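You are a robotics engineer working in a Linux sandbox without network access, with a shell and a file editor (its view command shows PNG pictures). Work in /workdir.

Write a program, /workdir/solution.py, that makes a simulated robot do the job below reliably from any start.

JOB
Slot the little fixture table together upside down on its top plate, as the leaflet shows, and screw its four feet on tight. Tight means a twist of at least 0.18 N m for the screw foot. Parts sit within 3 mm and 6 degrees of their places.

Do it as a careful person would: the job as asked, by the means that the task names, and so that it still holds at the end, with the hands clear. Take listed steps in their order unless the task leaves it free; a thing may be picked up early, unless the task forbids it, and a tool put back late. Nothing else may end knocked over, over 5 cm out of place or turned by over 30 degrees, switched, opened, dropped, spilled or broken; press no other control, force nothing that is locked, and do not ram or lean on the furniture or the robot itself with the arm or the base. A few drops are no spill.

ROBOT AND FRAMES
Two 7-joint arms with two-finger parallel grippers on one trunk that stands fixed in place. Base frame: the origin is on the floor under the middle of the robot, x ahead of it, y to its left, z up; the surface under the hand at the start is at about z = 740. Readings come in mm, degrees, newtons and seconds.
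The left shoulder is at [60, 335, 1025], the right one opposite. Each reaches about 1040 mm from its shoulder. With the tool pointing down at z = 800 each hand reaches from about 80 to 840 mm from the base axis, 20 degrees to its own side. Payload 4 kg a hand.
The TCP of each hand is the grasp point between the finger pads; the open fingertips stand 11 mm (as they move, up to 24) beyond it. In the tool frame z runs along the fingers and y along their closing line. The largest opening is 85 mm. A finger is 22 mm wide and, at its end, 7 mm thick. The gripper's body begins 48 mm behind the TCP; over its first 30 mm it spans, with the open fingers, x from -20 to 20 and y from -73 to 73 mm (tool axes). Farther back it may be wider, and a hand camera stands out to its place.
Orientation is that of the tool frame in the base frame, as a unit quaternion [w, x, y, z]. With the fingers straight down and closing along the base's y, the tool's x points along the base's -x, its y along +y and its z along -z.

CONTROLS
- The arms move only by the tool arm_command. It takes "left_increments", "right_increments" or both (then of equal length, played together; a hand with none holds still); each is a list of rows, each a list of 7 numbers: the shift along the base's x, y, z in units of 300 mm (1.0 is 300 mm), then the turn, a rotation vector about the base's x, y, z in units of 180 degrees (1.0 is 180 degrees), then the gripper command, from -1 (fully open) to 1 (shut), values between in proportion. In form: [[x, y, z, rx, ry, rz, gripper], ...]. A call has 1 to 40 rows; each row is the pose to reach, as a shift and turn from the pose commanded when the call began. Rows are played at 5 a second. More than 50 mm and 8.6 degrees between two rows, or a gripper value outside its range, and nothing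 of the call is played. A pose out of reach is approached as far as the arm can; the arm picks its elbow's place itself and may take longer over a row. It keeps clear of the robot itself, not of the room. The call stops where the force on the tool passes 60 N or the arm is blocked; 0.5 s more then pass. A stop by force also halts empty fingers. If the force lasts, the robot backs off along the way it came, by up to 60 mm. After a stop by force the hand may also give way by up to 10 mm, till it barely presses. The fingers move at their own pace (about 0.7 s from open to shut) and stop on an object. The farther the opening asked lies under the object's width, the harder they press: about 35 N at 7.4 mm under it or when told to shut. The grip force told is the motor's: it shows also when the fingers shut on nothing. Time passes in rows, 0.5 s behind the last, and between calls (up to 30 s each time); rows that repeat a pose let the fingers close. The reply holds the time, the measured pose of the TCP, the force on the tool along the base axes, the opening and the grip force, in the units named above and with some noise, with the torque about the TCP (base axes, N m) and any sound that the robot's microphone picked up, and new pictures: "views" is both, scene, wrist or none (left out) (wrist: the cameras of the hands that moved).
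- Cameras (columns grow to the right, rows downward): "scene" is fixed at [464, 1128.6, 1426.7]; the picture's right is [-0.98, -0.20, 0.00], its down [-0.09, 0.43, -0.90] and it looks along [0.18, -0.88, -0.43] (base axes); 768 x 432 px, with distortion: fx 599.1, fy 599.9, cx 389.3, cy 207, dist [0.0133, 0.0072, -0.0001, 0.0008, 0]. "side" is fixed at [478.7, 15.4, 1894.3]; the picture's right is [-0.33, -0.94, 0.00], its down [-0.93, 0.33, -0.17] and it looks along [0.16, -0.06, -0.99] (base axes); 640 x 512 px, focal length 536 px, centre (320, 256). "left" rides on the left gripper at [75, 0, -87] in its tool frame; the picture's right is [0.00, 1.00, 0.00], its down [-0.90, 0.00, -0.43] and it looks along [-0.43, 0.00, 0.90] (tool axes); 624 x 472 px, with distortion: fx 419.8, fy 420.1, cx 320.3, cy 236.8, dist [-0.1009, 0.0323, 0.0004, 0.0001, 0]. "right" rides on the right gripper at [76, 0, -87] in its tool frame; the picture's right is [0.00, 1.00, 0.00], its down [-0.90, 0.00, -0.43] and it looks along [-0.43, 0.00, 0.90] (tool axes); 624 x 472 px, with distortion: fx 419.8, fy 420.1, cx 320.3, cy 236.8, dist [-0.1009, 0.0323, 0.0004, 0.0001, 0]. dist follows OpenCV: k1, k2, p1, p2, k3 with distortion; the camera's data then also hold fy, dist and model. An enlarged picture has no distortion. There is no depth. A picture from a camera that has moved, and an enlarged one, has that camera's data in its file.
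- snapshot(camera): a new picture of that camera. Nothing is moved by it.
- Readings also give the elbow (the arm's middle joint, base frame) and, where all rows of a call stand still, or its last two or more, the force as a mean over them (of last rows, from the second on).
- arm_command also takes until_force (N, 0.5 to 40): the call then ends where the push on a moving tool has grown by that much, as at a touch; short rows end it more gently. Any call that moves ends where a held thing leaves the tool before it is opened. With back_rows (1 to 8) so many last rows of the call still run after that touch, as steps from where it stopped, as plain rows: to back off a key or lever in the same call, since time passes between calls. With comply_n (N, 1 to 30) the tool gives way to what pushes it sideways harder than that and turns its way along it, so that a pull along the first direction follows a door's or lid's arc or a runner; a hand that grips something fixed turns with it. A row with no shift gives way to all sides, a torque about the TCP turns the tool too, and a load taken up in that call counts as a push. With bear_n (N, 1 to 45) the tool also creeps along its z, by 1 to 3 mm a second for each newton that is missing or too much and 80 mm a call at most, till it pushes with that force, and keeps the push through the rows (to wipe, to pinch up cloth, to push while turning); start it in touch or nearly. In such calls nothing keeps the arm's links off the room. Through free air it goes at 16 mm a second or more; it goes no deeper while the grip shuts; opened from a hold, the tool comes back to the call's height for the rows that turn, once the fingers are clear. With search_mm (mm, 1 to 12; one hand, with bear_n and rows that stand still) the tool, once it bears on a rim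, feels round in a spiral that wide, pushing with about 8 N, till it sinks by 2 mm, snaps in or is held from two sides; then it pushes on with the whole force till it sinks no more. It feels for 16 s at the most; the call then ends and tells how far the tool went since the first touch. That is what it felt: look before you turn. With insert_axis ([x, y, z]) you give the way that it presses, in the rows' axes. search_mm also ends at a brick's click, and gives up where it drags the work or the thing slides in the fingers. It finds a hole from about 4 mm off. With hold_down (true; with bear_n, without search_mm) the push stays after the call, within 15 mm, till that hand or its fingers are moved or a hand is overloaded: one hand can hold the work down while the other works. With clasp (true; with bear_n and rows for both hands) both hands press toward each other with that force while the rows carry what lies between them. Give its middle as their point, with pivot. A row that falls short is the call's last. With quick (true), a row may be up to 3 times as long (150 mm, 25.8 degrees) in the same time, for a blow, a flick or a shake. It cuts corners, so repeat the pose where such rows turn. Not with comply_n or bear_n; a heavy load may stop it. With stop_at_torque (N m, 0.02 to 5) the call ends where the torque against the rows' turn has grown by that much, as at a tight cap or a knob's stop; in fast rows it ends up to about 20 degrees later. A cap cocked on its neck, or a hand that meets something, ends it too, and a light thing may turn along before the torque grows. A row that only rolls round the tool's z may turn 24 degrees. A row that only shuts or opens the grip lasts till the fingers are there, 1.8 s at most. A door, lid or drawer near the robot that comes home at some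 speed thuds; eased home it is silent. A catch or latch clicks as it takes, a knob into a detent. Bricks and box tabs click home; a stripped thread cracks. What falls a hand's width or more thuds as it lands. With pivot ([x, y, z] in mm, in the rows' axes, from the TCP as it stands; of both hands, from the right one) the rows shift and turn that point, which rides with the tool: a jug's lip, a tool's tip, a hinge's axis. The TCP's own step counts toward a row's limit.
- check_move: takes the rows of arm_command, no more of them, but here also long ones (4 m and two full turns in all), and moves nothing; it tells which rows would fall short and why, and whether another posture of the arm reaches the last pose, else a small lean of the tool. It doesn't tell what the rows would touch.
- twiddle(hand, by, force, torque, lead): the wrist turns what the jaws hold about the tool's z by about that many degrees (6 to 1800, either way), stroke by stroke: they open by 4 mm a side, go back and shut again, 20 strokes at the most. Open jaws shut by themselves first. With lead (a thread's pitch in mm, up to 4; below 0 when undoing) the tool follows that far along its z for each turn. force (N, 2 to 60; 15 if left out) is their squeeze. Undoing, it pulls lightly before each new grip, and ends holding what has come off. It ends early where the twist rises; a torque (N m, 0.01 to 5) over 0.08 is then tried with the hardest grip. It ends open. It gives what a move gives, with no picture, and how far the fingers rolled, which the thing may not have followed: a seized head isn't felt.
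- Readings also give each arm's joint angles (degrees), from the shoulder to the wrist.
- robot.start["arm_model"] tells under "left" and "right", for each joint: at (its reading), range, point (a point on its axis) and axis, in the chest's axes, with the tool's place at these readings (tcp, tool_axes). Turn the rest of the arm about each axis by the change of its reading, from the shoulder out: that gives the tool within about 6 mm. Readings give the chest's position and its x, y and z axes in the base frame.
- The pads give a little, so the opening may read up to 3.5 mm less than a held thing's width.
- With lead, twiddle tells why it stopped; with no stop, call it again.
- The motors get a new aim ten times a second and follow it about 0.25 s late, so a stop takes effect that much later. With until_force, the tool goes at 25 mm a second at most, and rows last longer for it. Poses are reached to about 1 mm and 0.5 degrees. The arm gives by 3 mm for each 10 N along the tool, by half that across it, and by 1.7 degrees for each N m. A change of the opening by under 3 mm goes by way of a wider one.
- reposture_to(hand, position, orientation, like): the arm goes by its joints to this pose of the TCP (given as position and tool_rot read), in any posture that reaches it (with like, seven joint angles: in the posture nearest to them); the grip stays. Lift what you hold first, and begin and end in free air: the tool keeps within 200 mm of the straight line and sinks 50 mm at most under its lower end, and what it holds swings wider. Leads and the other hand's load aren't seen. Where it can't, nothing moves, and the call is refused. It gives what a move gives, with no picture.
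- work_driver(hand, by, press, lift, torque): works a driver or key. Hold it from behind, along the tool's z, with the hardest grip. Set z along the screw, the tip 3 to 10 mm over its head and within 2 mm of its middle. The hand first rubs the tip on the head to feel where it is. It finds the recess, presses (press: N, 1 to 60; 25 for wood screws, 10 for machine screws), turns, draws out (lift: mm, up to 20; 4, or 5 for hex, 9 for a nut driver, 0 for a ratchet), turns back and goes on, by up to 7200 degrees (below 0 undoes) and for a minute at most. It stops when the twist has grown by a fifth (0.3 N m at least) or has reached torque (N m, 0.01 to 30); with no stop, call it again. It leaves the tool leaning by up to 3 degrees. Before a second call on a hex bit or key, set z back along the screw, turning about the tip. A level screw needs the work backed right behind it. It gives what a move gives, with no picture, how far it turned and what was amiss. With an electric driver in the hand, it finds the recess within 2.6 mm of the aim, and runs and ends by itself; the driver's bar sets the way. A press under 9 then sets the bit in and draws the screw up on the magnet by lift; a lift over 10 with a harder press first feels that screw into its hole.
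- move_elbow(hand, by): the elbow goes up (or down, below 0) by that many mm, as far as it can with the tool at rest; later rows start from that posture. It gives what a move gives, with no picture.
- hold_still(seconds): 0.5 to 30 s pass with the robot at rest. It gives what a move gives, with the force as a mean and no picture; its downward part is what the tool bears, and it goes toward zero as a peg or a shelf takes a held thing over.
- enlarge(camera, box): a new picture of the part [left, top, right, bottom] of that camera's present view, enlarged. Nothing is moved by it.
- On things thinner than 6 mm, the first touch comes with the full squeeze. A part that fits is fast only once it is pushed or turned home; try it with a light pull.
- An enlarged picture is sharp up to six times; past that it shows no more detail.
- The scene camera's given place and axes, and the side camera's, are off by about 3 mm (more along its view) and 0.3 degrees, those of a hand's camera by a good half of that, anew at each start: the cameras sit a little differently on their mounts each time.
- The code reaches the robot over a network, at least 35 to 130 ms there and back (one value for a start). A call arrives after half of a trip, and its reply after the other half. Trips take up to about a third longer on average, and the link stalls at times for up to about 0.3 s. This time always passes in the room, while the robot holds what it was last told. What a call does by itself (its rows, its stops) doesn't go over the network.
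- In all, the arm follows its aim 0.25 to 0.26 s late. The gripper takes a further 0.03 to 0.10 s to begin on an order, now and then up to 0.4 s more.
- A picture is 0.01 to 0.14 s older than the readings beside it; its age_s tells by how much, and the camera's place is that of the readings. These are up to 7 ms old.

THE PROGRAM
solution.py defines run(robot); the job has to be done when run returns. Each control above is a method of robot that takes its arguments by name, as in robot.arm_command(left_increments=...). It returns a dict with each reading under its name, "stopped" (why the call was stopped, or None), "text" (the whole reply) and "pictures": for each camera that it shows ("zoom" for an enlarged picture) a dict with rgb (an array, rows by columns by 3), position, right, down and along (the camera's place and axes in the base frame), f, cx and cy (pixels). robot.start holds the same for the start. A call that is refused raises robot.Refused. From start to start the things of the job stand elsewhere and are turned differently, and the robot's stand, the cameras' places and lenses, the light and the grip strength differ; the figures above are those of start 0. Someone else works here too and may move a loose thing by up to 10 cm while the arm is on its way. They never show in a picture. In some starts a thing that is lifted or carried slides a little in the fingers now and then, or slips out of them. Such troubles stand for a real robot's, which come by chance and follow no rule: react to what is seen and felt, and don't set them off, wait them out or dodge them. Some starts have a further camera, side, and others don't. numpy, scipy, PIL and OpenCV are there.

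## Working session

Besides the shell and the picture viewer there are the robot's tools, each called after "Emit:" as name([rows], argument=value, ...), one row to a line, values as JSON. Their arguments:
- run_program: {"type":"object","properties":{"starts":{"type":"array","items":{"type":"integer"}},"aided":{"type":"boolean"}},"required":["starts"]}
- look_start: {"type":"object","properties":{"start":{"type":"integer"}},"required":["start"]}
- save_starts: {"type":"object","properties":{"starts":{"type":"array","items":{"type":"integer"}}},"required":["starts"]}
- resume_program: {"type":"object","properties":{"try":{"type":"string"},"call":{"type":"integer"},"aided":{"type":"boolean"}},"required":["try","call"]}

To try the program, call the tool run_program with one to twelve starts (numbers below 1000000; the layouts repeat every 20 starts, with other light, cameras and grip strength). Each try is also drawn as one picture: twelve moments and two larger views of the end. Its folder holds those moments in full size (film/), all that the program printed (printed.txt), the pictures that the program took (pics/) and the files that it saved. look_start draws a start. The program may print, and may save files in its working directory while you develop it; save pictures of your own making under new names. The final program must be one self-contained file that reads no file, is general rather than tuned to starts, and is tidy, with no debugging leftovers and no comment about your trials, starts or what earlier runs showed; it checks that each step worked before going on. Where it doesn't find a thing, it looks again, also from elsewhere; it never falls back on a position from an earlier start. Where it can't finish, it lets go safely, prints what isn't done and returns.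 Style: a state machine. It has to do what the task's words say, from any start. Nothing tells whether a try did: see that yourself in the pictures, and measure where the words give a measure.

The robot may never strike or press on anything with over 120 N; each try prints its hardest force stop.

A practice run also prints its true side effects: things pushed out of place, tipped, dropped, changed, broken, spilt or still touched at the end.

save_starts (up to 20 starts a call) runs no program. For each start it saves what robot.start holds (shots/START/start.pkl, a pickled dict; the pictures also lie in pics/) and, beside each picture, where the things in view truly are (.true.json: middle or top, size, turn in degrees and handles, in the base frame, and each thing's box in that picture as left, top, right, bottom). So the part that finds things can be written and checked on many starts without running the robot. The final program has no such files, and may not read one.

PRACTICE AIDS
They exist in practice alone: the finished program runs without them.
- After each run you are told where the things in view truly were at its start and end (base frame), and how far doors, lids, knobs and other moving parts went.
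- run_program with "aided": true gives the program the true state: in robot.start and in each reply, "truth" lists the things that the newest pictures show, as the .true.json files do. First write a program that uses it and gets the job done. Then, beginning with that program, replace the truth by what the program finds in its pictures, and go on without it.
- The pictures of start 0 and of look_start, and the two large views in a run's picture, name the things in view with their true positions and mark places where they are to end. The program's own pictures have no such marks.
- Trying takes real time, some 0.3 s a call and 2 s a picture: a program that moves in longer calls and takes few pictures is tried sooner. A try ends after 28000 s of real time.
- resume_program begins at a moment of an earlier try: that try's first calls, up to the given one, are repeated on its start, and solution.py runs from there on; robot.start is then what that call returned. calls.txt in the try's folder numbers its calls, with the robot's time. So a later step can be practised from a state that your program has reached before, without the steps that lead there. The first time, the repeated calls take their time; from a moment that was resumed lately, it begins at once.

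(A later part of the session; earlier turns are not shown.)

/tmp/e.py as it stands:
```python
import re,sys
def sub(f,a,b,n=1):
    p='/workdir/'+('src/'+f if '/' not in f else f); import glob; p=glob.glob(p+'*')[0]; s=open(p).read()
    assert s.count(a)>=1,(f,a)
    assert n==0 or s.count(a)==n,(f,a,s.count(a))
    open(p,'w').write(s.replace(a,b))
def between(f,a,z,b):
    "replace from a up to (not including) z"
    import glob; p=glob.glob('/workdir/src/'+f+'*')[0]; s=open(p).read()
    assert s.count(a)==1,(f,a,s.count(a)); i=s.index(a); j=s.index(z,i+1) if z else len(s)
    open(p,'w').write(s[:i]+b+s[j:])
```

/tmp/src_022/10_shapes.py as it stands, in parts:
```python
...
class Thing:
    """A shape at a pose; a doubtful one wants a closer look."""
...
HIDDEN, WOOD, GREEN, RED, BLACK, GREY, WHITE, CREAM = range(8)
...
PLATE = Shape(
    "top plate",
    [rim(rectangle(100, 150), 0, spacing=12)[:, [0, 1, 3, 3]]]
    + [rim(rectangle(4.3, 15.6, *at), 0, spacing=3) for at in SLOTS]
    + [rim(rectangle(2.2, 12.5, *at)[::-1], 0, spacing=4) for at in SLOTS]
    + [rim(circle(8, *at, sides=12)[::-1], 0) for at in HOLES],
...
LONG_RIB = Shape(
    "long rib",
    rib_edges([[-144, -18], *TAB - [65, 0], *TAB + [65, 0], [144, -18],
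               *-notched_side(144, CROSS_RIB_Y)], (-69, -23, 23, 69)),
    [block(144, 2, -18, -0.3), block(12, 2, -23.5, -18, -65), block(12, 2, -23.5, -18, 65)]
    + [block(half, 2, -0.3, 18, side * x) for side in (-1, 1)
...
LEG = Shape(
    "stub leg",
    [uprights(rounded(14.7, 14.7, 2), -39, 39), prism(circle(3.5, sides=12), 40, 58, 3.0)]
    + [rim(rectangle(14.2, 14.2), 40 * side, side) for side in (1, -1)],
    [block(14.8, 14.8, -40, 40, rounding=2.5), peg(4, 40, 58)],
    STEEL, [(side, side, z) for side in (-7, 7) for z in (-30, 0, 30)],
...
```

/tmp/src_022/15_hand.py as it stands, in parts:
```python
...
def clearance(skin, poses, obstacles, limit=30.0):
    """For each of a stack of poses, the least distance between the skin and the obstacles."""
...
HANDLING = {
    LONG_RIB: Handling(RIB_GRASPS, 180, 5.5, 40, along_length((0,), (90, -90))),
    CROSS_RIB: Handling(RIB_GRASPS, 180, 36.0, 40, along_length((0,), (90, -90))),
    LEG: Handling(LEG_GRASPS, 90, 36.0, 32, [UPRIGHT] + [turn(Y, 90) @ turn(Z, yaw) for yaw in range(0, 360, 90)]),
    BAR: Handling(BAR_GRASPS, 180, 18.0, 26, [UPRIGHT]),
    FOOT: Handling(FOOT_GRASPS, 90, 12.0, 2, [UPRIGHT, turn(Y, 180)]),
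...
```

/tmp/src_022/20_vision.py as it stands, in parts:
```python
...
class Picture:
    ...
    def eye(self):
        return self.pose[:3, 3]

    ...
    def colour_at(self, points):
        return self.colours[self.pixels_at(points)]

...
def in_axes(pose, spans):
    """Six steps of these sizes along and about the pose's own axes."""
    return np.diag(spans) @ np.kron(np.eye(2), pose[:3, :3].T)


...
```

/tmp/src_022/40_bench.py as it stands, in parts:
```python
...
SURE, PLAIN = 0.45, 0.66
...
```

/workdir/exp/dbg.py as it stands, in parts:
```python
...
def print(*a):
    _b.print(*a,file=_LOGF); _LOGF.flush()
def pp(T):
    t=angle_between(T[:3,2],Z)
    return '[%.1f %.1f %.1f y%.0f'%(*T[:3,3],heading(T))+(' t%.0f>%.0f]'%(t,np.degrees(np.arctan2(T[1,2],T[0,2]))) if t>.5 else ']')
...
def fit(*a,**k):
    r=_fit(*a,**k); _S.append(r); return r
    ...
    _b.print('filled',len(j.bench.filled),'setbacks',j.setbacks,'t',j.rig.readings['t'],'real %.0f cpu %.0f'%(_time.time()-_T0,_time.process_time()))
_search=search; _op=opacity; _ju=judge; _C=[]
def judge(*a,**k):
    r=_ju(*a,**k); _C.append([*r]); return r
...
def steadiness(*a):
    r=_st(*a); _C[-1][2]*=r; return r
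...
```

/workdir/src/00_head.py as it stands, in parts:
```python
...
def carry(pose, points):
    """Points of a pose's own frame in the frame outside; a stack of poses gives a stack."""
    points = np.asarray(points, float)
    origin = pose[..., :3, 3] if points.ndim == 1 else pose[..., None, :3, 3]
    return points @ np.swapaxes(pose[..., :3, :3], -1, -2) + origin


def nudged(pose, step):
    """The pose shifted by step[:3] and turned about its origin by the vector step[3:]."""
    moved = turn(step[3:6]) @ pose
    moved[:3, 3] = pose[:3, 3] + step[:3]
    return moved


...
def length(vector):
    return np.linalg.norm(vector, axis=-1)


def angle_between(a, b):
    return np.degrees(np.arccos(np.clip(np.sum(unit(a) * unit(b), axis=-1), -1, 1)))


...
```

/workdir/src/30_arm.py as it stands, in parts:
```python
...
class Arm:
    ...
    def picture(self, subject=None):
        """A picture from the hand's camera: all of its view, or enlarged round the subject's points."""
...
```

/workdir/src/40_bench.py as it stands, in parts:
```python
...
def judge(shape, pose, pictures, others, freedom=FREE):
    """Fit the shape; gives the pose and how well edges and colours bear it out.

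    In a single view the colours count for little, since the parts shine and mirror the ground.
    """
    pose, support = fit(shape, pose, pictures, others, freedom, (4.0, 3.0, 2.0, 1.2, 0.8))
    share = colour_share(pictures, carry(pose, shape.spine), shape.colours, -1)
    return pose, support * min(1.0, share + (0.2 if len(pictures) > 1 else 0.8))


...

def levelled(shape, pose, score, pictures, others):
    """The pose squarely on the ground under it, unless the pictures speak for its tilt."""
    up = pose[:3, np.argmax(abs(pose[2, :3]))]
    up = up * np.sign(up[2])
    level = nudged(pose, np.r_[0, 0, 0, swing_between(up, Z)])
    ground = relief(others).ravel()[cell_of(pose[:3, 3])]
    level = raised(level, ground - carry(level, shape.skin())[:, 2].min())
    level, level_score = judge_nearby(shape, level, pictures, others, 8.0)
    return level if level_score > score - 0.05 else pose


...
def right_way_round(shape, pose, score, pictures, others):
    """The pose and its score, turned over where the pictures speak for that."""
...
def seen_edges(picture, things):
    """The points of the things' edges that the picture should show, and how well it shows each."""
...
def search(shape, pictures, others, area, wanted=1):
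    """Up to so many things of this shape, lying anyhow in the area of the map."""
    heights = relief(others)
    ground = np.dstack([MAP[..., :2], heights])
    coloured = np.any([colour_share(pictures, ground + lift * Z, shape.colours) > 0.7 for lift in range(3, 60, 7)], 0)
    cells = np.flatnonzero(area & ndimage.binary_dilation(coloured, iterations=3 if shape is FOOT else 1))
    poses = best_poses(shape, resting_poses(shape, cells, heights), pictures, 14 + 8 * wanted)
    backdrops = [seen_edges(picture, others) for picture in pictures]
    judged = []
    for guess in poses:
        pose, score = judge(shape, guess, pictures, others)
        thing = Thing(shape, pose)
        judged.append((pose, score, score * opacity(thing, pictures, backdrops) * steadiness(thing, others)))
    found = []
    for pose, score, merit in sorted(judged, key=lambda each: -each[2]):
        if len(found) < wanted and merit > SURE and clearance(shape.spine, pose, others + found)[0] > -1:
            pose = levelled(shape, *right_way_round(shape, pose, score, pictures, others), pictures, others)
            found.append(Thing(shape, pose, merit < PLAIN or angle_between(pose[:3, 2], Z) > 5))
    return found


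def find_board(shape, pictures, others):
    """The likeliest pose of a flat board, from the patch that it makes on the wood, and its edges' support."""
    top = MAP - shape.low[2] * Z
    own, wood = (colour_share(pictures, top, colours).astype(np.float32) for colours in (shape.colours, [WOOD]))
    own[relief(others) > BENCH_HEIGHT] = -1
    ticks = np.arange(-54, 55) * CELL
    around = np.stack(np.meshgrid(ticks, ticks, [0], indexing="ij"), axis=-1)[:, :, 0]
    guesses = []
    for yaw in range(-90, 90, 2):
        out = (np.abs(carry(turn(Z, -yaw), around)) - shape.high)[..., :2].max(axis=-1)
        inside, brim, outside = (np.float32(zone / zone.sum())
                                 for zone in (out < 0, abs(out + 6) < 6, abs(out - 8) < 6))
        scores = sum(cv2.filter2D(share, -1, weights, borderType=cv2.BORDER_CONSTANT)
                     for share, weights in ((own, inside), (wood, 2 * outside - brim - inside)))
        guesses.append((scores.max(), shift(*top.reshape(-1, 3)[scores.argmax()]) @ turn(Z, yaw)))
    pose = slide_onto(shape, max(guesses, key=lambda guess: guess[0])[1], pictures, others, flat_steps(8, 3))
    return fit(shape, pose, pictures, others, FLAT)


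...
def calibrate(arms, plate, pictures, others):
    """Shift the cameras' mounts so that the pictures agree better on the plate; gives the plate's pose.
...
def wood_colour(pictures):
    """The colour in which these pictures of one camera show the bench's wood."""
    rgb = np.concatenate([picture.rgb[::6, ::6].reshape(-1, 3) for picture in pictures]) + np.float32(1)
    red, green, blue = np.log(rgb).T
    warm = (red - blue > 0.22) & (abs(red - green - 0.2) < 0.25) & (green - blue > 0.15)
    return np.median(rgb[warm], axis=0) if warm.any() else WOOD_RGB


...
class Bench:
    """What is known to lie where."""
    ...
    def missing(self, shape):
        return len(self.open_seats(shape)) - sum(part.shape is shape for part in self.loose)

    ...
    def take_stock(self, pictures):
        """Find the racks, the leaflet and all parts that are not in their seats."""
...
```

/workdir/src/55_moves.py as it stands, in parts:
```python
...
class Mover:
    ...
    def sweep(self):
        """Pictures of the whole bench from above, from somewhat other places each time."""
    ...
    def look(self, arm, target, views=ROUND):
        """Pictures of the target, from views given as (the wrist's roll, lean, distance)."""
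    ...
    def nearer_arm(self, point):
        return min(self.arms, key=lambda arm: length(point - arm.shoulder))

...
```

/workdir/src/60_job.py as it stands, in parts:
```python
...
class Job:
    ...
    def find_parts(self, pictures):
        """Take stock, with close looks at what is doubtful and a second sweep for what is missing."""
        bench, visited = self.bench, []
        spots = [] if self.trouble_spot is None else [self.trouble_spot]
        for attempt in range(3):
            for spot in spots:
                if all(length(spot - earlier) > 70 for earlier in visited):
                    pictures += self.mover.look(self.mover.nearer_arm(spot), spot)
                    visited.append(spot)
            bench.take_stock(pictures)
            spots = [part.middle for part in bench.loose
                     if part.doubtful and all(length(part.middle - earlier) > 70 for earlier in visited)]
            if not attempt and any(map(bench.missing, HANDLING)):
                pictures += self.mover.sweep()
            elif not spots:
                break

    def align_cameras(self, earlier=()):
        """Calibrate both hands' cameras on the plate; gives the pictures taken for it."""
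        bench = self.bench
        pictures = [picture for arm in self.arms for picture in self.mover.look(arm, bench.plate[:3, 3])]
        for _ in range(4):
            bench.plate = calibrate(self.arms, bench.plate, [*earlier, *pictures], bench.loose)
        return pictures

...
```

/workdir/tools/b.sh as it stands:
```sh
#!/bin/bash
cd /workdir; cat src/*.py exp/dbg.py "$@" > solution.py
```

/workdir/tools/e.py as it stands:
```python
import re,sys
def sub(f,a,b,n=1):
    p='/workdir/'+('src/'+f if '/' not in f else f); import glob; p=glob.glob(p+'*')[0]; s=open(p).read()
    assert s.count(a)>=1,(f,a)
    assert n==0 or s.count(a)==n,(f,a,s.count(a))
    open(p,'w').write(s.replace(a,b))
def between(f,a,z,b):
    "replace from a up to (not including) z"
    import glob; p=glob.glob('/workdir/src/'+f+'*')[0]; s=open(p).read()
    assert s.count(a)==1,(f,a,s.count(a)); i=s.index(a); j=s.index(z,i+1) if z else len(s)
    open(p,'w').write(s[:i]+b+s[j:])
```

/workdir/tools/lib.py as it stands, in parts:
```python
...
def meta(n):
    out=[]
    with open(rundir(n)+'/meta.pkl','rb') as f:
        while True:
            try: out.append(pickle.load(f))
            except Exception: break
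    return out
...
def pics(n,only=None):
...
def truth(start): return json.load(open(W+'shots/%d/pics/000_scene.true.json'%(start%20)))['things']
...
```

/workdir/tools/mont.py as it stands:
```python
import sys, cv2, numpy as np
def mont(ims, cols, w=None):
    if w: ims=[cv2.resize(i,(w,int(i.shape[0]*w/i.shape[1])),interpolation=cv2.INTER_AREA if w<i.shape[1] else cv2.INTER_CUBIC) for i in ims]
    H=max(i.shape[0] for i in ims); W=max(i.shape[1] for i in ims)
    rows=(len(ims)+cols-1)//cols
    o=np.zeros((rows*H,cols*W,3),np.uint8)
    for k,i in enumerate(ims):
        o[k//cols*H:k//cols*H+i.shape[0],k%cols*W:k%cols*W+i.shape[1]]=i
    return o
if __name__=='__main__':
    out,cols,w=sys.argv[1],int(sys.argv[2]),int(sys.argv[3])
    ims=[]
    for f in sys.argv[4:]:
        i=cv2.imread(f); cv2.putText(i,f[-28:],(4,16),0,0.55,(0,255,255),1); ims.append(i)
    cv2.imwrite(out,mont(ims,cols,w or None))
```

```bash
cd /workdir && cat > /tmp/ed.py <<'E'
exec(open('/workdir/tools/e.py').read())
sub('40','''    pose, support = fit(shape, pose, pictures, others, freedom, (4.0, 3.0, 2.0, 1.2, 0.8))
''','''    views = [picture for picture in pictures if picture.colour_at(carry(pose, shape.spine)).max() != HIDDEN]
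    pose, support = fit(shape, pose, views or pictures, others, freedom, (4.0, 3.0, 2.0, 1.2, 0.8))
''')
sub('40','''def levelled(shape''','''def polished(shape, pose, score, pictures, others):
    """The pose and its score, bettered if need be by fits from poses strewn round it."""
    spans = np.r_[3, 3, 3, 230 / length(np.cross(np.eye(3), shape.high))]
    for step in np.random.default_rng(0).normal(size=(60, 6)):
        if score < PLAIN + 0.06:
            pose, score = max((pose, score), judge(shape, nudged(pose, step @ in_axes(pose, spans)), pictures, others),
                              key=lambda each: each[1])
    return pose, score


def levelled(shape''')
between('40','''    backdrops = [seen_edges(picture, others) for picture in pictures]
''','''def find_board''','''    backdrops = [seen_edges(picture, others) for picture in pictures]

    def best_apart(judged, count, least):
        things = [(Thing(shape, pose), score) for pose, score in judged]
        merits = [score * opacity(thing, pictures, backdrops) * steadiness(thing, others) for thing, score in things]
        taken = []
        for merit, (thing, score) in sorted(zip(merits, things), key=lambda each: -each[0]):
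            if len(taken) < count and merit > least and clearance(shape.spine, thing.pose, others + taken)[0] > -1:
                taken.append(thing)
                yield thing.pose, score, merit

    likely = best_apart([judge(shape, pose, pictures, others) for pose in poses], wanted + 2, 0.3)
    found = []
    for pose, score, merit in best_apart([polished(shape, *each[:2], pictures, others) for each in likely], wanted, SURE):
        pose = levelled(shape, *right_way_round(shape, pose, score, pictures, others), pictures, others)
        found.append(Thing(shape, pose, merit < PLAIN or angle_between(pose[:3, 2], Z) > 5))
    return found


''')
between('60','''        bench, visited = self.bench, []
''','''    def align_cameras''','''        bench, visited, swept = self.bench, [], False
        spots = [] if self.trouble_spot is None else [self.trouble_spot]
        for _ in range(4):
            for spot in spots:
                if all(length(spot - earlier) > 70 for earlier in visited):
                    pictures += self.mover.look(self.mover.nearer_arm(spot), spot)
                    visited.append(spot)
            bench.take_stock(pictures)
            spots = [part.middle for part in bench.loose
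                     if part.doubtful and all(length(part.middle - earlier) > 70 for earlier in visited)]
            if not swept and any(map(bench.missing, HANDLING)):
                pictures, swept = pictures + self.mover.sweep(), True
            elif not spots:
                break

''')
# debug wrappers
s=open('/workdir/exp/dbg.py').read(); i=s.index('_search=search')
s=s[:i]+'''_search=search; _po=polished; _C=[]
def polished(shape,pose,score,pictures,others):
    p,s=_po(shape,pose,score,pictures,others); _C.append([p,score,s]); return p,s
_op=opacity
def opacity(t,*a):
    r=_op(t,*a)
    for c in _C:
        if c[0] is t.pose: c.append(r)
    return r
def search(shape,pictures,others,*a,**k):
    _C.clear(); L=_search(shape,pictures,others,*a,**k); f=lambda c:'%.2f>%.2f*%.2f'%(c[1],c[2],c[3]*steadiness(Thing(shape,c[0]),others))
    print('  SEARCH',shape.name,*['%s %s'%(pp(p.pose),f(min(_C,key=lambda c:length(c[0][:3,3]-p.middle)))) for p in L],'| next',*['(%d %d %s)'%(*c[0][:2,3],f(c)) for c in _C if all(length(c[0][:3,3]-p.middle)>15 for p in L)]); return L
MOST_SETBACKS=8
'''
open('/workdir/exp/dbg.py','w').write(s)
open('/workdir/tools/stock','w').write('''#!/usr/bin/env python3
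"stock RUN:START ... : redo the first survey offline"
exec(open('/workdir/tools/lib.py').read())
_s=open(W+'exp/dbg.py').read(); exec(_s[_s.index('_search=search'):]); pp=lambda T:'[%d %d t%d]'%(*T[:2,3],angle_between(T[:3,2],Z))
for a in sys.argv[1:]:
    r,s=map(int,a.split(':')); M=meta((r,s)); end=min([n for k,n,d in M if k=='state' and d['name']=='choose']+[999])
    P=list(pics((r,s),range(end+1)).values()); arms=[P[0].arm,P[0].arm.other]; t=time.time()
    for a in arms: a.wood=wood_colour([p for p in P if p.arm is a])
    B=Bench(); B.plate=find_board(PLATE,P,[])[0]
    for _ in range(4): B.plate=calibrate(arms,B.plate,P[:20],[])
    B.take_stock(P)
    out=[]; t_=lambda L:[(x.shape.name,x.pose) for x in L]
    for q in truth(s):
        c=[p for p in B.loose if p.shape.name==q['name']]
        d=min([length(carry(p.pose,[0,0,9*(p.shape is LEG)-2.75*(p.shape is LONG_RIB)])-q['centre']) for p in c]+[999])
        if d>3: out.append('%s@%s off %.0f'%(q['name'],q['centre'],d))
    if len(B.loose)==19: pickle.dump(dict(plate=B.plate,filled=B.filled,fixtures=t_(B.fixtures),loose=t_(B.loose),loads=[],ground=B.inland),open(W+'worlds/%d.pkl'%(s%20),'wb'))
    print(r,s,'%.0fs'%(time.time()-t),'missing',[B.missing(x) for x in HANDLING],out)
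''')
E
python3 /tmp/ed.py; export OMP_NUM_THREADS=1; tools/stock 20:19 20:1 > /tmp/o1 & tools/stock 21:12 22:4; wait; cat /tmp/o1
```

```text
  SEARCH stub leg [603 63 t0] 0.81>0.81*1.00 [526 395 t0] 0.84>0.84*0.96 [686 113 t45] 0.50>0.80*1.00 [550 425 t89] 0.74>0.74*1.00 | next
  SEARCH screw foot [900 -424 t0] 0.86>0.86*1.00 [811 -509 t0] 0.82>0.82*1.00 [652 -503 t0] 0.81>0.81*1.00 [493 -490 t130] 0.76>0.76*0.92 | next (1045 -659 0.48>0.48*1.00) (1006 -655 0.37>0.43*1.00)
21 12 85s missing [0, 0, 0, 0, 0] []
  SEARCH stub leg [845 127 t0] 0.75>0.75*1.00 [654 454 t0] 0.73>0.73*1.00 [555 343 t1] 0.68>0.71*1.00 [535 159 t90] 0.71>0.71*1.00 | next
  SEARCH screw foot [914 -319 t0] 0.78>0.78*1.00 [517 -107 t0] 0.78>0.78*1.00 [716 -484 t47] 0.77>0.77*1.00 [622 -142 t0] 0.74>0.74*1.00 | next (986 -607 0.31>0.37*1.00)
22 4 100s missing [0, 0, 0, 0, 0] []
  SEARCH stub leg [671 417 t0] 0.85>0.85*1.00 [827 383 t0] 0.84>0.84*1.00 [561 390 t0] 0.85>0.85*0.99 [560 55 t0] 0.84>0.84*1.00 | next
  SEARCH screw foot [675 -555 t0] 0.86>0.86*1.00 [642 -226 t0] 0.82>0.82*1.00 [713 -199 t0] 0.79>0.79*1.00 [518 -483 t163] 0.62>0.75*1.00 | next (1017 -654 0.42>0.47*1.00) (1034 -654 0.38>0.45*1.00)
20 19 63s missing [0, 0, 0, 0, 0] []
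  SEARCH stub leg [562 195 t0] 0.86>0.86*1.00 [496 458 t0] 0.86>0.86*1.00 [594 436 t0] 0.78>0.78*1.00 [751 185 t89] 0.68>0.78*1.00 | next
  SEARCH screw foot [880 -240 t0] 0.84>0.84*1.00 [501 -368 t0] 0.75>0.75*1.00 [589 -32 t0] 0.83>0.83*0.87 [844 -415 t89] 0.45>0.68*1.00 | next (516 468 0.36>0.42*0.85)
20 1 65s missing [0, 0, 0, 0, 0] []
```

```bash
cd /workdir && cat > /tmp/ed.py <<'E'
exec(open('/workdir/tools/e.py').read())
sub('40','''    found = []
    for pose, score, merit in best_apart([polished(shape, *each[:2], pictures, others) for each in likely], wanted, SURE):
''','''    bettered = [polished(shape, pose, score, pictures, others) for pose, score, _ in likely]
    found = []
    for pose, score, merit in best_apart(bettered, wanted, SURE + 0.06):
''')
E
python3 /tmp/ed.py; N=6 tools/mocks $(for i in $(seq 0 19); do echo 0:$i; done) 2>&1 | cut -c1-130
```

```text
0:0 filled 19 setbacks 0 t 1067.7999999999995 real 39 cpu 39 elbows 7
0:1 filled 19 setbacks 0 t 1162.5999999999997 real 43 cpu 43 elbows 13
   PLAN screw foot [844 -415 756 y-93 t90>-90] right grasp [-25 -6 0 y105 t90>15] c5 MEET [690 -140 950 y44 t85>135]
#926 hand_over  s73 WARN flip
#939 hand_over WARN unwind right [ -36.   61.  -31.  121.   63.  -65. -174.]
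0:2 filled 19 setbacks 0 t 1125.2 real 42 cpu 43 elbows 10
#713 tighten WARN unwind left [  10.   47.   -2.  108. -113.   59. -130.]
0:3 filled 19 setbacks 0 t 1192.3999999999999 real 47 cpu 48 elbows 8
#561 slot_in  s68 WARN flip
#584 slot_in WARN unwind right [ -19.   99.  -90.  119.  -20.  -49. -174.]
0:4 filled 19 setbacks 0 t 1118.599999999999 real 41 cpu 42 elbows 8
#773 start_thread  s69 WARN flip
#784 tighten WARN unwind right [-37.  78. -73. 103. -48.   2.  57.]
0:5 filled 19 setbacks 0 t 1148.6000000000001 real 47 cpu 47 elbows 6
0:6 filled 19 setbacks 0 t 1159.2000000000003 real 49 cpu 49 elbows 6
#444 slot_in WARN unwind left [ 42.  64.   3.  41.  12.  61. 135.]
0:7 filled 19 setbacks 0 t 1034.9999999999995 real 39 cpu 39 elbows 8
0:8 filled 19 setbacks 0 t 1104.5999999999988 real 42 cpu 42 elbows 13
#284 slot_in  s-36 WARN flip
#289 slot_in WARN check fall short limit [  65.   34.   66.  111.   92.  -74. -175.]
#294 slot_in WARN check fall short limit [   0.   36.  -25.  111.   90.  -19. -175.]
#294 slot_in WARN unwind left [  38.   28.   31.   93.  130.  -53. -172.]
0:9 filled 19 setbacks 0 t 1137.999999999999 real 42 cpu 42 elbows 15
#798 start_thread  s69 WARN flip
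#809 tighten WARN unwind right [-37.  77. -73. 103. -50.   2.  58.]
0:10 filled 19 setbacks 0 t 1074.7999999999993 real 36 cpu 37 elbows 12
   PLAN screw foot [672 -557 749 y-149 t180>54] right grasp [0 0 -16 y-135] c0 MEET [690 -140 950 y179 t85>83]
0:11 filled 19 setbacks 0 t 1198.3999999999992 real 46 cpu 46 elbows 7
0:12 filled 19 setbacks 0 t 1125.3999999999999 real 41 cpu 41 elbows 10
   PLAN screw foot [493 -491 757 y-4 t130>2] right grasp [8 4 -17 y30 t48>-150] c4 MEET [600 0 950 y-171 t80>78]
0:13 filled 19 setbacks 0 t 1095.7999999999997 real 40 cpu 40 elbows 12
0:14 filled 19 setbacks 0 t 1085.399999999999 real 41 cpu 42 elbows 7
0:15 filled 19 setbacks 0 t 1098.7999999999981 real 39 cpu 39 elbows 11
#787 start_thread  s69 WARN flip
#798 tighten WARN unwind right [-37.  77. -73. 104. -65.   2.  73.]
0:16 filled 19 setbacks 0 t 1101.8 real 42 cpu 42 elbows 9
0:17 filled 19 setbacks 0 t 1149.799999999999 real 44 cpu 45 elbows 9
0:18 filled 19 setbacks 0 t 1117.5999999999995 real 41 cpu 41 elbows 11
0:19 filled 19 setbacks 0 t 1081.1999999999996 real 39 cpu 39 elbows 10
#830 start_thread  s72 WARN flip
#841 tighten WARN unwind left [-35.  78. -75. 114. -16.   2. 175.]
   PLAN screw foot [518 -483 751 y93 t164>39] right grasp [0 2 -18 y90 t12>-90] c0 MEET [600 0 950 y12 t99>82]
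```

```bash
cd /workdir && tools/b.sh && rm -rf /tmp/src_024 && cp -r src /tmp/src_024; df -h . | tail -1
```

```text
/dev/vda        252G  5.1G   77G   7% /
```

Emit:
run_program(starts=[41,22,24,46,27,29,34,38])

```text
start 41: the program ran to its end; ended at 1750 s after 1198 calls; force stops 0; side effects: none; picture: runs/024_start41/film.png
truly, at the start (base frame, mm): long rib middle [672.0, 396.0, 775.0], turned 2.0 degrees; long rib middle [673.0, 361.0, 775.0], turned 2.0 degrees; long rib middle [675.0, 326.0, 775.0], turned 2.0 degrees; long rib middle [676.0, 291.0, 775.0], turned 2.0 degrees; cross rib middle [635.0, -165.0, 774.0], turned 0.0 degrees; cross rib middle [635.0, -200.0, 774.0], turned 0.0 degrees; cross rib middle [635.0, -235.0, 774.0], turned 0.0 degrees; cross rib middle [635.0, -270.0, 774.0], turned 0.0 degrees; cross rib middle [635.0, -305.0, 774.0], turned 0.0 degrees; stub leg middle [563.0, 195.0, 789.0], turned -148.0 degrees; stub leg middle [751.0, 177.0, 761.0], turned -5.0 degrees; stub leg middle [496.0, 458.0, 789.0], turned 146.0 degrees; stub leg middle [595.0, 436.0, 801.0], turned 15.0 degrees; tie bar middle [773.0, -235.0, 762.0], turned -90.0 degrees; tie bar middle [827.0, -235.0, 762.0], turned -90.0 degrees; screw foot middle [502.0, -368.0, 749.0], turned 73.0 degrees
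truly, at the end (base frame, mm): long rib middle [746.0, 40.0, 761.0], turned -90.0 degrees; long rib middle [652.0, 40.0, 761.0], turned -90.0 degrees; long rib middle [617.0, 41.0, 761.0], turned -90.0 degrees; long rib middle [781.0, 40.0, 761.0], turned -90.0 degrees; cross rib middle [699.0, 137.0, 764.0], turned 0.0 degrees; cross rib middle [699.0, 173.0, 764.0], turned 180.0 degrees; cross rib middle [699.0, 41.0, 764.0], turned 0.0 degrees; cross rib middle [698.0, -56.0, 764.0], turned 0.0 degrees; cross rib middle [698.0, -92.0, 764.0], turned 0.0 degrees; stub leg middle [764.0, 155.0, 795.0], turned -91.0 degrees; stub leg middle [763.0, -74.0, 795.0], turned -2.0 degrees; stub leg middle [635.0, 155.0, 795.0], turned 179.0 degrees; stub leg middle [633.0, -74.0, 795.0], turned -2.0 degrees; tie bar middle [699.0, -75.0, 829.0], turned -180.0 degrees; tie bar middle [700.0, 155.0, 829.0], turned 1.0 degrees; screw foot middle [764.0, 155.0, 841.0], turned 179.0 degrees
filled 19 setbacks 0 t 1749.7 real 2830 cpu 237

start 22: the program ran to its end; ended at 1799 s after 1195 calls; force stops 0; side effects: none; picture: runs/024_start22/film.png
truly, at the start (base frame, mm): long rib middle [679.0, 242.0, 775.0], turned 1.0 degrees; long rib middle [680.0, 207.0, 775.0], turned 1.0 degrees; long rib middle [681.0, 172.0, 775.0], turned 1.0 degrees; long rib middle [682.0, 137.0, 775.0], turned 1.0 degrees; cross rib middle [614.0, -251.0, 774.0], turned -1.0 degrees; cross rib middle [613.0, -286.0, 774.0], turned -1.0 degrees; cross rib middle [612.0, -321.0, 774.0], turned -1.0 degrees; cross rib middle [611.0, -356.0, 774.0], turned -1.0 degrees; cross rib middle [610.0, -391.0, 774.0], turned -1.0 degrees; stub leg middle [498.0, 28.0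, 755.0], turned -35.0 degrees; stub leg middle [537.0, 285.0, 801.0], turned 70.0 degrees; stub leg middle [835.0, -6.0, 789.0], turned 96.0 degrees; stub leg middle [537.0, 383.0, 789.0], turned 79.0 degrees; tie bar middle [750.0, -324.0, 762.0], turned -91.0 degrees; tie bar middle [804.0, -325.0, 762.0], turned -91.0 degrees; screw foot middle [488.0, -255.0, 749.0], turned 3.0 degrees
truly, at the end (base frame, mm): long rib middle [653.0, -58.0, 761.0], turned -90.0 degrees; long rib middle [618.0, -59.0, 761.0], turned -90.0 degrees; long rib middle [747.0, -57.0, 761.0], turned -90.0 degrees; long rib middle [782.0, -56.0, 761.0], turned -89.0 degrees; cross rib middle [699.0, 75.0, 764.0], turned 1.0 degrees; cross rib middle [699.0, 39.0, 764.0], turned 1.0 degrees; cross rib middle [700.0, -58.0, 764.0], turned 1.0 degrees; cross rib middle [701.0, -154.0, 764.0], turned 1.0 degrees; cross rib middle [701.0, -190.0, 764.0], turned 1.0 degrees; stub leg middle [763.0, 59.0, 795.0], turned -90.0 degrees; stub leg middle [636.0, -173.0, 795.0], turned 88.0 degrees; stub leg middle [765.0, -171.0, 795.0], turned -2.0 degrees; stub leg middle [635.0, 56.0, 795.0], turned 88.0 degrees; tie bar middle [702.0, -173.0, 829.0], turned -179.0 degrees; tie bar middle [698.0, 57.0, 829.0], turned 2.0 degrees; screw foot middle [763.0, 59.0, 841.0], turned -32.0 degrees
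filled 19 setbacks 0 t 1798.9 real 2954 cpu 223

start 24: the program ran to its end; ended at 1742 s after 1187 calls; force stops 0; side effects: none; picture: runs/024_start24/film.png
truly, at the start (base frame, mm): long rib middle [680.0, 307.0, 775.0], turned 1.0 degrees; long rib middle [680.0, 272.0, 775.0], turned 1.0 degrees; long rib middle [681.0, 237.0, 775.0], turned 1.0 degrees; long rib middle [681.0, 202.0, 775.0], turned 1.0 degrees; cross rib middle [608.0, -250.0, 774.0], turned 8.0 degrees; cross rib middle [612.0, -285.0, 774.0], turned 8.0 degrees; cross rib middle [617.0, -319.0, 774.0], turned 8.0 degrees; cross rib middle [621.0, -354.0, 774.0], turned 8.0 degrees; cross rib middle [626.0, -389.0, 774.0], turned 8.0 degrees; stub leg middle [527.0, 162.0, 755.0], turned 74.0 degrees; stub leg middle [845.0, 128.0, 789.0], turned 125.0 degrees; stub leg middle [655.0, 455.0, 789.0], turned 72.0 degrees; stub leg middle [555.0, 343.0, 801.0], turned -8.0 degrees; tie bar middle [754.0, -301.0, 762.0], turned -82.0 degrees; tie bar middle [807.0, -294.0, 762.0], turned -82.0 degrees; screw foot middle [623.0, -142.0, 755.0], turned -92.0 degrees
truly, at the end (base frame, mm): long rib middle [655.0, -10.0, 761.0], turned -90.0 degrees; long rib middle [619.0, -11.0, 761.0], turned -90.0 degrees; long rib middle [748.0, -9.0, 761.0], turned -90.0 degrees; long rib middle [783.0, -9.0, 761.0], turned -90.0 degrees; cross rib middle [701.0, 87.0, 764.0], turned 1.0 degrees; cross rib middle [701.0, 122.0, 764.0], turned 1.0 degrees; cross rib middle [701.0, -10.0, 764.0], turned 0.0 degrees; cross rib middle [702.0, -107.0, 764.0], turned 1.0 degrees; cross rib middle [702.0, -142.0, 764.0], turned 1.0 degrees; stub leg middle [766.0, -124.0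, 795.0], turned 179.0 degrees; stub leg middle [637.0, -125.0, 795.0], turned 178.0 degrees; stub leg middle [636.0, 104.0, 795.0], turned 88.0 degrees; stub leg middle [765.0, 106.0, 795.0], turned -1.0 degrees; tie bar middle [703.0, -125.0, 829.0], turned -179.0 degrees; tie bar middle [701.0, 105.0, 829.0], turned 1.0 degrees; screw foot middle [766.0, -124.0, 841.0], turned 17.0 degrees
filled 19 setbacks 0 t 1741.7 real 2835 cpu 211

start 46: the program ran to its end; ended at 1359 s after 1117 calls; force stops 0; side effects: none; picture: runs/024_start46/film.png
truly, at the start (base frame, mm): long rib middle [741.0, 417.0, 775.0], turned 1.0 degrees; long rib middle [741.0, 382.0, 775.0], turned 1.0 degrees; long rib middle [742.0, 347.0, 775.0], turned 1.0 degrees; long rib middle [743.0, 312.0, 775.0], turned 1.0 degrees; cross rib middle [685.0, -115.0, 774.0], turned 0.0 degrees; cross rib middle [685.0, -150.0, 774.0], turned 0.0 degrees; cross rib middle [685.0, -185.0, 774.0], turned 0.0 degrees; cross rib middle [685.0, -220.0, 774.0], turned 0.0 degrees; cross rib middle [685.0, -255.0, 774.0], turned 0.0 degrees; stub leg middle [590.0, 515.0, 801.0], turned 34.0 degrees; stub leg middle [863.0, 568.0, 789.0], turned -59.0 degrees; stub leg middle [720.0, 516.0, 801.0], turned 135.0 degrees; stub leg middle [731.0, 238.0, 795.0], turned 55.0 degrees; tie bar middle [823.0, -185.0, 762.0], turned -90.0 degrees; tie bar middle [877.0, -185.0, 762.0], turned -90.0 degrees; screw foot middle [771.0, -55.0, 755.0], turned -114.0 degrees
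truly, at the end (base frame, mm): long rib middle [690.0, 88.0, 761.0], turned -90.0 degrees; long rib middle [655.0, 88.0, 761.0], turned -90.0 degrees; long rib middle [561.0, 88.0, 761.0], turned -90.0 degrees; long rib middle [526.0, 88.0, 761.0], turned -90.0 degrees; cross rib middle [608.0, 185.0, 764.0], turned -180.0 degrees; cross rib middle [608.0, 220.0, 764.0], turned -180.0 degrees; cross rib middle [608.0, 88.0, 764.0], turned 0.0 degrees; cross rib middle [608.0, -9.0, 764.0], turned 0.0 degrees; cross rib middle [608.0, -44.0, 764.0], turned 0.0 degrees; stub leg middle [672.0, 203.0, 795.0], turned 0.0 degrees; stub leg middle [543.0, 202.0, 795.0], turned -180.0 degrees; stub leg middle [544.0, -27.0, 795.0], turned 0.0 degrees; stub leg middle [673.0, -26.0, 795.0], turned 90.0 degrees; tie bar middle [609.0, -26.0, 829.0], turned -180.0 degrees; tie bar middle [916.0, -184.0, 743.0], turned -90.0 degrees; screw foot middle [620.0, -428.0, 749.0], turned -41.0 degrees
filled 14 setbacks 8 t 1358.5 real 1892 cpu 336

start 27: the program ran to its end; ended at 1291 s after 1009 calls; force stops 0; side effects: none; picture: runs/024_start27/film.png
truly, at the start (base frame, mm): long rib middle [750.0, 195.0, 775.0], turned -5.0 degrees; long rib middle [747.0, 160.0, 775.0], turned -5.0 degrees; long rib middle [744.0, 125.0, 775.0], turned -5.0 degrees; long rib middle [741.0, 90.0, 775.0], turned -5.0 degrees; cross rib middle [677.0, -301.0, 774.0], turned 0.0 degrees; cross rib middle [677.0, -336.0, 774.0], turned 0.0 degrees; cross rib middle [677.0, -371.0, 774.0], turned 0.0 degrees; cross rib middle [677.0, -406.0, 774.0], turned 0.0 degrees; cross rib middle [677.0, -441.0, 774.0], turned 0.0 degrees; stub leg middle [618.0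, 294.0, 801.0], turned -19.0 degrees; stub leg middle [550.0, 204.0, 789.0], turned 77.0 degrees; stub leg middle [893.0, -55.0, 789.0], turned -172.0 degrees; stub leg middle [685.0, 259.0, 801.0], turned -96.0 degrees; tie bar middle [815.0, -370.0, 762.0], turned -90.0 degrees; tie bar middle [869.0, -370.0, 762.0], turned -90.0 degrees; screw foot middle [732.0, -620.0, 749.0], turned -6.0 degrees
truly, at the end (base frame, mm): long rib middle [644.0, -109.0, 761.0], turned -90.0 degrees; long rib middle [550.0, -109.0, 761.0], turned -90.0 degrees; long rib middle [515.0, -109.0, 761.0], turned -90.0 degrees; long rib middle [679.0, -109.0, 761.0], turned -90.0 degrees; cross rib middle [597.0, 23.0, 764.0], turned 0.0 degrees; cross rib middle [597.0, -11.0, 764.0], turned 0.0 degrees; cross rib middle [597.0, -109.0, 764.0], turned 0.0 degrees; cross rib middle [597.0, -206.0, 764.0], turned 0.0 degrees; cross rib middle [597.0, -241.0, 764.0], turned 0.0 degrees; stub leg middle [662.0, 6.0, 795.0], turned 0.0 degrees; stub leg middle [532.0, 6.0, 795.0], turned 0.0 degrees; stub leg middle [662.0, -224.0, 795.0], turned -90.0 degrees; stub leg middle [532.0, -224.0, 795.0], turned -90.0 degrees; tie bar middle [598.0, -223.0, 829.0], turned 0.0 degrees; tie bar middle [904.0, -371.0, 749.0], turned -90.0 degrees; screw foot middle [732.0, -620.0, 749.0], turned -6.0 degrees
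filled 14 setbacks 8 t 1291.0 real 1716 cpu 289

start 29: the program ran to its end; ended at 1813 s after 1152 calls; force stops 0; side effects: none; picture: runs/024_start29/film.png
truly, at the start (base frame, mm): long rib middle [682.0, 323.0, 775.0], turned 1.0 degrees; long rib middle [683.0, 288.0, 775.0], turned 1.0 degrees; long rib middle [684.0, 253.0, 775.0], turned 1.0 degrees; long rib middle [684.0, 218.0, 775.0], turned 1.0 degrees; cross rib middle [635.0, -215.0, 774.0], turned 0.0 degrees; cross rib middle [635.0, -250.0, 774.0], turned 0.0 degrees; cross rib middle [635.0, -285.0, 774.0], turned 0.0 degrees; cross rib middle [635.0, -320.0, 774.0], turned 0.0 degrees; cross rib middle [635.0, -355.0, 774.0], turned 0.0 degrees; stub leg middle [768.0, 451.0, 789.0], turned -24.0 degrees; stub leg middle [530.0, 449.0, 789.0], turned -59.0 degrees; stub leg middle [592.0, 528.0, 755.0], turned -158.0 degrees; stub leg middle [902.0, 345.0, 755.0], turned -179.0 degrees; tie bar middle [773.0, -285.0, 762.0], turned -90.0 degrees; tie bar middle [827.0, -285.0, 762.0], turned -90.0 degrees; screw foot middle [656.0, -487.0, 749.0], turned 81.0 degrees
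truly, at the end (base frame, mm): long rib middle [653.0, -8.0, 761.0], turned -90.0 degrees; long rib middle [618.0, -8.0, 761.0], turned -90.0 degrees; long rib middle [747.0, -7.0, 761.0], turned -90.0 degrees; long rib middle [782.0, -6.0, 761.0], turned -90.0 degrees; cross rib middle [699.0, 90.0, 764.0], turned 1.0 degrees; cross rib middle [699.0, 125.0, 764.0], turned 1.0 degrees; cross rib middle [700.0, -7.0, 764.0], turned 0.0 degrees; cross rib middle [700.0, -104.0, 764.0], turned 1.0 degrees; cross rib middle [700.0, -140.0, 764.0], turned 1.0 degrees; stub leg middle [765.0, -121.0, 795.0], turned 179.0 degrees; stub leg middle [763.0, 108.0, 795.0], turned -91.0 degrees; stub leg middle [636.0, -123.0, 795.0], turned -2.0 degrees; stub leg middle [635.0, 106.0, 795.0], turned -91.0 degrees; tie bar middle [701.0, -122.0, 829.0], turned -179.0 degrees; tie bar middle [698.0, 107.0, 829.0], turned 2.0 degrees; screw foot middle [763.0, 108.0, 841.0], turned -166.0 degrees
filled 19 setbacks 0 t 1812.8 real 2852 cpu 194

start 34: the program ran to its end; ended at 1926 s after 1216 calls; force stops 0; side effects: none; picture: runs/024_start34/film.png
truly, at the start (base frame, mm): long rib middle [664.0, 238.0, 775.0], turned 0.0 degrees; long rib middle [664.0, 203.0, 775.0], turned 0.0 degrees; long rib middle [664.0, 168.0, 775.0], turned 0.0 degrees; long rib middle [664.0, 133.0, 775.0], turned 0.0 degrees; cross rib middle [635.0, -315.0, 774.0], turned 0.0 degrees; cross rib middle [635.0, -350.0, 774.0], turned 0.0 degrees; cross rib middle [635.0, -385.0, 774.0], turned 0.0 degrees; cross rib middle [635.0, -420.0, 774.0], turned 0.0 degrees; cross rib middle [635.0, -455.0, 774.0], turned 0.0 degrees; stub leg middle [507.0, 37.0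, 789.0], turned 48.0 degrees; stub leg middle [604.0, 20.0, 795.0], turned -147.0 degrees; stub leg middle [656.0, 408.0, 755.0], turned 14.0 degrees; stub leg middle [523.0, 335.0, 801.0], turned 104.0 degrees; tie bar middle [773.0, -385.0, 762.0], turned -90.0 degrees; tie bar middle [827.0, -385.0, 762.0], turned -90.0 degrees; screw foot middle [662.0, -267.0, 753.0], turned -105.0 degrees
truly, at the end (base frame, mm): long rib middle [643.0, -110.0, 761.0], turned -90.0 degrees; long rib middle [678.0, -110.0, 761.0], turned -90.0 degrees; long rib middle [664.0, 169.0, 775.0], turned 0.0 degrees; long rib middle [665.0, 146.0, 773.0], turned 0.0 degrees; cross rib middle [635.0, -315.0, 774.0], turned 0.0 degrees; cross rib middle [635.0, -350.0, 774.0], turned 0.0 degrees; cross rib middle [635.0, -385.0, 774.0], turned 0.0 degrees; cross rib middle [635.0, -420.0, 774.0], turned 0.0 degrees; cross rib middle [635.0, -455.0, 774.0], turned 0.0 degrees; stub leg middle [604.0, -604.0, 789.0], turned 0.0 degrees; stub leg middle [797.0, 388.0, 789.0], turned 119.0 degrees; stub leg middle [656.0, 408.0, 755.0], turned 14.0 degrees; stub leg middle [523.0, 335.0, 801.0], turned 104.0 degrees; tie bar middle [773.0, -385.0, 762.0], turned -90.0 degrees; tie bar middle [827.0, -385.0, 762.0], turned -90.0 degrees; screw foot middle [684.0, -652.0, 749.0], turned -43.0 degrees
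filled 2 setbacks 8 t 1926.3 real 4600 cpu 2913

start 38: the program ran to its end; ended at 1862 s after 1236 calls; force stops 0; side effects: none; picture: runs/024_start38/film.png
truly, at the start (base frame, mm): long rib middle [672.0, 325.0, 775.0], turned 5.0 degrees; long rib middle [675.0, 290.0, 775.0], turned 5.0 degrees; long rib middle [678.0, 255.0, 775.0], turned 5.0 degrees; long rib middle [681.0, 220.0, 775.0], turned 5.0 degrees; cross rib middle [635.0, -215.0, 774.0], turned 0.0 degrees; cross rib middle [635.0, -250.0, 774.0], turned 0.0 degrees; cross rib middle [635.0, -285.0, 774.0], turned 0.0 degrees; cross rib middle [635.0, -320.0, 774.0], turned 0.0 degrees; cross rib middle [635.0, -355.0, 774.0], turned 0.0 degrees; stub leg middle [812.0, 416.0, 801.0], turned 96.0 degrees; stub leg middle [574.0, 136.0, 789.0], turned 63.0 degrees; stub leg middle [689.0, 61.0, 795.0], turned -126.0 degrees; stub leg middle [531.0, 358.0, 801.0], turned -99.0 degrees; tie bar middle [773.0, -285.0, 762.0], turned -90.0 degrees; tie bar middle [827.0, -285.0, 762.0], turned -90.0 degrees; screw foot middle [532.0, -137.0, 749.0], turned 26.0 degrees
truly, at the end (base frame, mm): long rib middle [652.0, -9.0, 761.0], turned -90.0 degrees; long rib middle [617.0, -9.0, 761.0], turned -90.0 degrees; long rib middle [746.0, -8.0, 761.0], turned -90.0 degrees; long rib middle [781.0, -7.0, 761.0], turned -90.0 degrees; cross rib middle [698.0, 89.0, 764.0], turned 1.0 degrees; cross rib middle [698.0, 124.0, 764.0], turned 1.0 degrees; cross rib middle [699.0, -8.0, 764.0], turned 0.0 degrees; cross rib middle [699.0, -105.0, 764.0], turned 1.0 degrees; cross rib middle [700.0, -141.0, 764.0], turned 1.0 degrees; stub leg middle [634.0, 105.0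, 795.0], turned -1.0 degrees; stub leg middle [762.0, 108.0, 795.0], turned 91.0 degrees; stub leg middle [635.0, -124.0, 795.0], turned 178.0 degrees; stub leg middle [764.0, -122.0, 795.0], turned -2.0 degrees; tie bar middle [700.0, -123.0, 829.0], turned -179.0 degrees; tie bar middle [698.0, 106.0, 829.0], turned 2.0 degrees; screw foot middle [762.0, 108.0, 841.0], turned 11.0 degrees
filled 19 setbacks 0 t 1862.5 real 2851 cpu 209
```

```bash
cd /workdir; tools/sum 24 41 22 24 29 38 | cut -c1-170; tools/sum 24 46 27 | grep -v SEARCH | cut -c1-170 | head -40;  tools/sum 24 34 | cut -c1-200 | head -20
```

```text
== 024_start22
#729 tighten WARN unwind left [  12.   47.    3.  108. -114.   62. -131.]
   PLAN screw foot [774 -559 750 y62] right grasp [-3 2 19 y-30 t156>-30] c1 rest [700 164 762 y90]
#794 fetch Setback: the right hand has not got hold of the screw foot.
     SEARCH screw foot [862 -560 750 y59] 0.83>0.83*1.00 | next (676 -11 0.52>0.58*0.50) (543 -13 0.44>0.53*0.71)
== 024_start24
#882 tighten WARN unwind right [-36.  77. -72. 103. -81.   2.  90.]
== 024_start29
#764 tighten WARN unwind left [   4.   48.    0.  104. -106.   62. -134.]
== 024_start38
#275 slot_in WARN unwind right [ -78.   45.  -94.   99. -135.  -86.  158.]
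#744 tighten WARN unwind left [  -7.   50.  -16.  104. -102.   52. -131.]
   PLAN screw foot [604 -491 750 y45] right grasp [-6 -1 18 y15 t144>15] c2 rest [684 228 762 y60]
#808 fetch Setback: the screw foot is no longer where it was seen.
     SEARCH screw foot [685 -459 756 y92 t56>-89] 0.82>0.82*1.00 | next (568 -47 0.57>0.62*0.65) (567 34 0.55>0.61*0.74)
== 024_start41
#781 tighten WARN unwind left [  -2.   47.   -0.  108. -101.   65. -132.]
   PLAN screw foot [844 -415 756 y-97 t90>-89] right grasp [-25 -6 0 y105 t90>15] c5 MEET [690 0 950 y56 t95>146]
== 024_start27
   PLAN tie bar [869 -369 762 y90] right grasp [0 8 22 y-180 t160>-90] c5 seat
#604 fetch Setback: the right hand has not got hold of the tie bar.
#662 choose Setback: no hand can take the tie bar.
#1009 finish Not done: 1 x tie bar not fitted.
#1009 finish Not done: 4 x screw foot not fitted.
== 024_start46
#255 slot_in WARN unwind right [ -38.  104.  -82.  120.  -20.  -32. -166.]
   PLAN long rib [741 382 778 y1] left grasp [0 0 20 y0 t180>0] c0 seat
#267 slot_in Setback: the long rib slipped out of the left hand.
   PLAN tie bar [876 -185 762 y90] right grasp [0 8 22 y-180 t160>-90] c5 seat
#726 fetch Setback: the right hand has not got hold of the tie bar.
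#780 choose Setback: no hand can take the tie bar.
#1117 finish Not done: 1 x tie bar not fitted.
#1117 finish Not done: 4 x screw foot not fitted.
== 024_start34
#197 set_down  s4 heard: thud stopped in row 10 (left hand): the held thing left the tool
   PLAN stub leg [603 19 785 y33] left grasp [0 1 33 y-90 t170>-90] c0 rest [780 372 780 y90]
#197 set_down Setback: the stub leg slipped out of the left hand.
     SEARCH stub leg [668 79 761 y92 t81>56] 0.82>0.82*1.00 [659 399 754 y-77 t90>110] 0.79>0.79*0.98 | next (906 71 0.53>0.59*0.80) (906 156 0.52>0.53*0.80)
     SEARCH screw foot [662 -267 753 y89 t26>-95] 0.75>0.75*1.00 [750 -270 751 y33 t19>-100] 0.72>0.72*0.97 | next (755 -587 0.58>0.73*0.66)
   PLAN long rib [664 133 778 y0] left grasp [-4 0 22 y0 t160>0] c0 seat
#457 fetch Setback: the long rib slipped out of the left hand.
     SEARCH long rib [665 148 773 y-0 t90>90] 0.91>0.91*1.00 | next
     SEARCH stub leg [659 399 754 y141 t90>110] 0.79>0.79*0.98 | next (1013 -703 0.60>0.66*0.80) (891 -702 0.54>0.62*0.80)
   PLAN long rib [664 238 778 y0] left grasp [-1 0 21 y0 t170>0] c0 seat
#606 choose Setback: no hand can take the long rib.
     SEARCH long rib [665 148 772 y-0 t90>90] 0.89>0.89*1.00 | next (682 -109 0.72>0.72*0.62) (642 -112 0.62>0.73*0.55)
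     SEARCH stub leg [659 399 754 y104 t90>110] 0.78>0.78*1.00 | next
     SEARCH long rib [665 148 772 y-0 t89>90] 0.91>0.91*1.00 | next (642 -114 0.64>0.76*0.22)
     SEARCH stub leg [659 399 754 y-160 t90>110] 0.78>0.78*0.98 | next
     SEARCH long rib [665 148 773 y-0 t90>90] 0.91>0.91*1.00 | next (680 -105 0.68>0.78*0.51) (643 -109 0.65>0.80*0.38)
     SEARCH stub leg [659 399 754 y-158 t90>110] 0.78>0.78*0.98 | next
     SEARCH long rib [665 148 773 y-0 t90>90] 0.90>0.90*1.00 | next (678 -112 0.62>0.71*0.73) (642 -114 0.62>0.75*0.34)
     SEARCH stub leg [658 399 754 y91 t90>110] 0.80>0.80*0.98 | next
```

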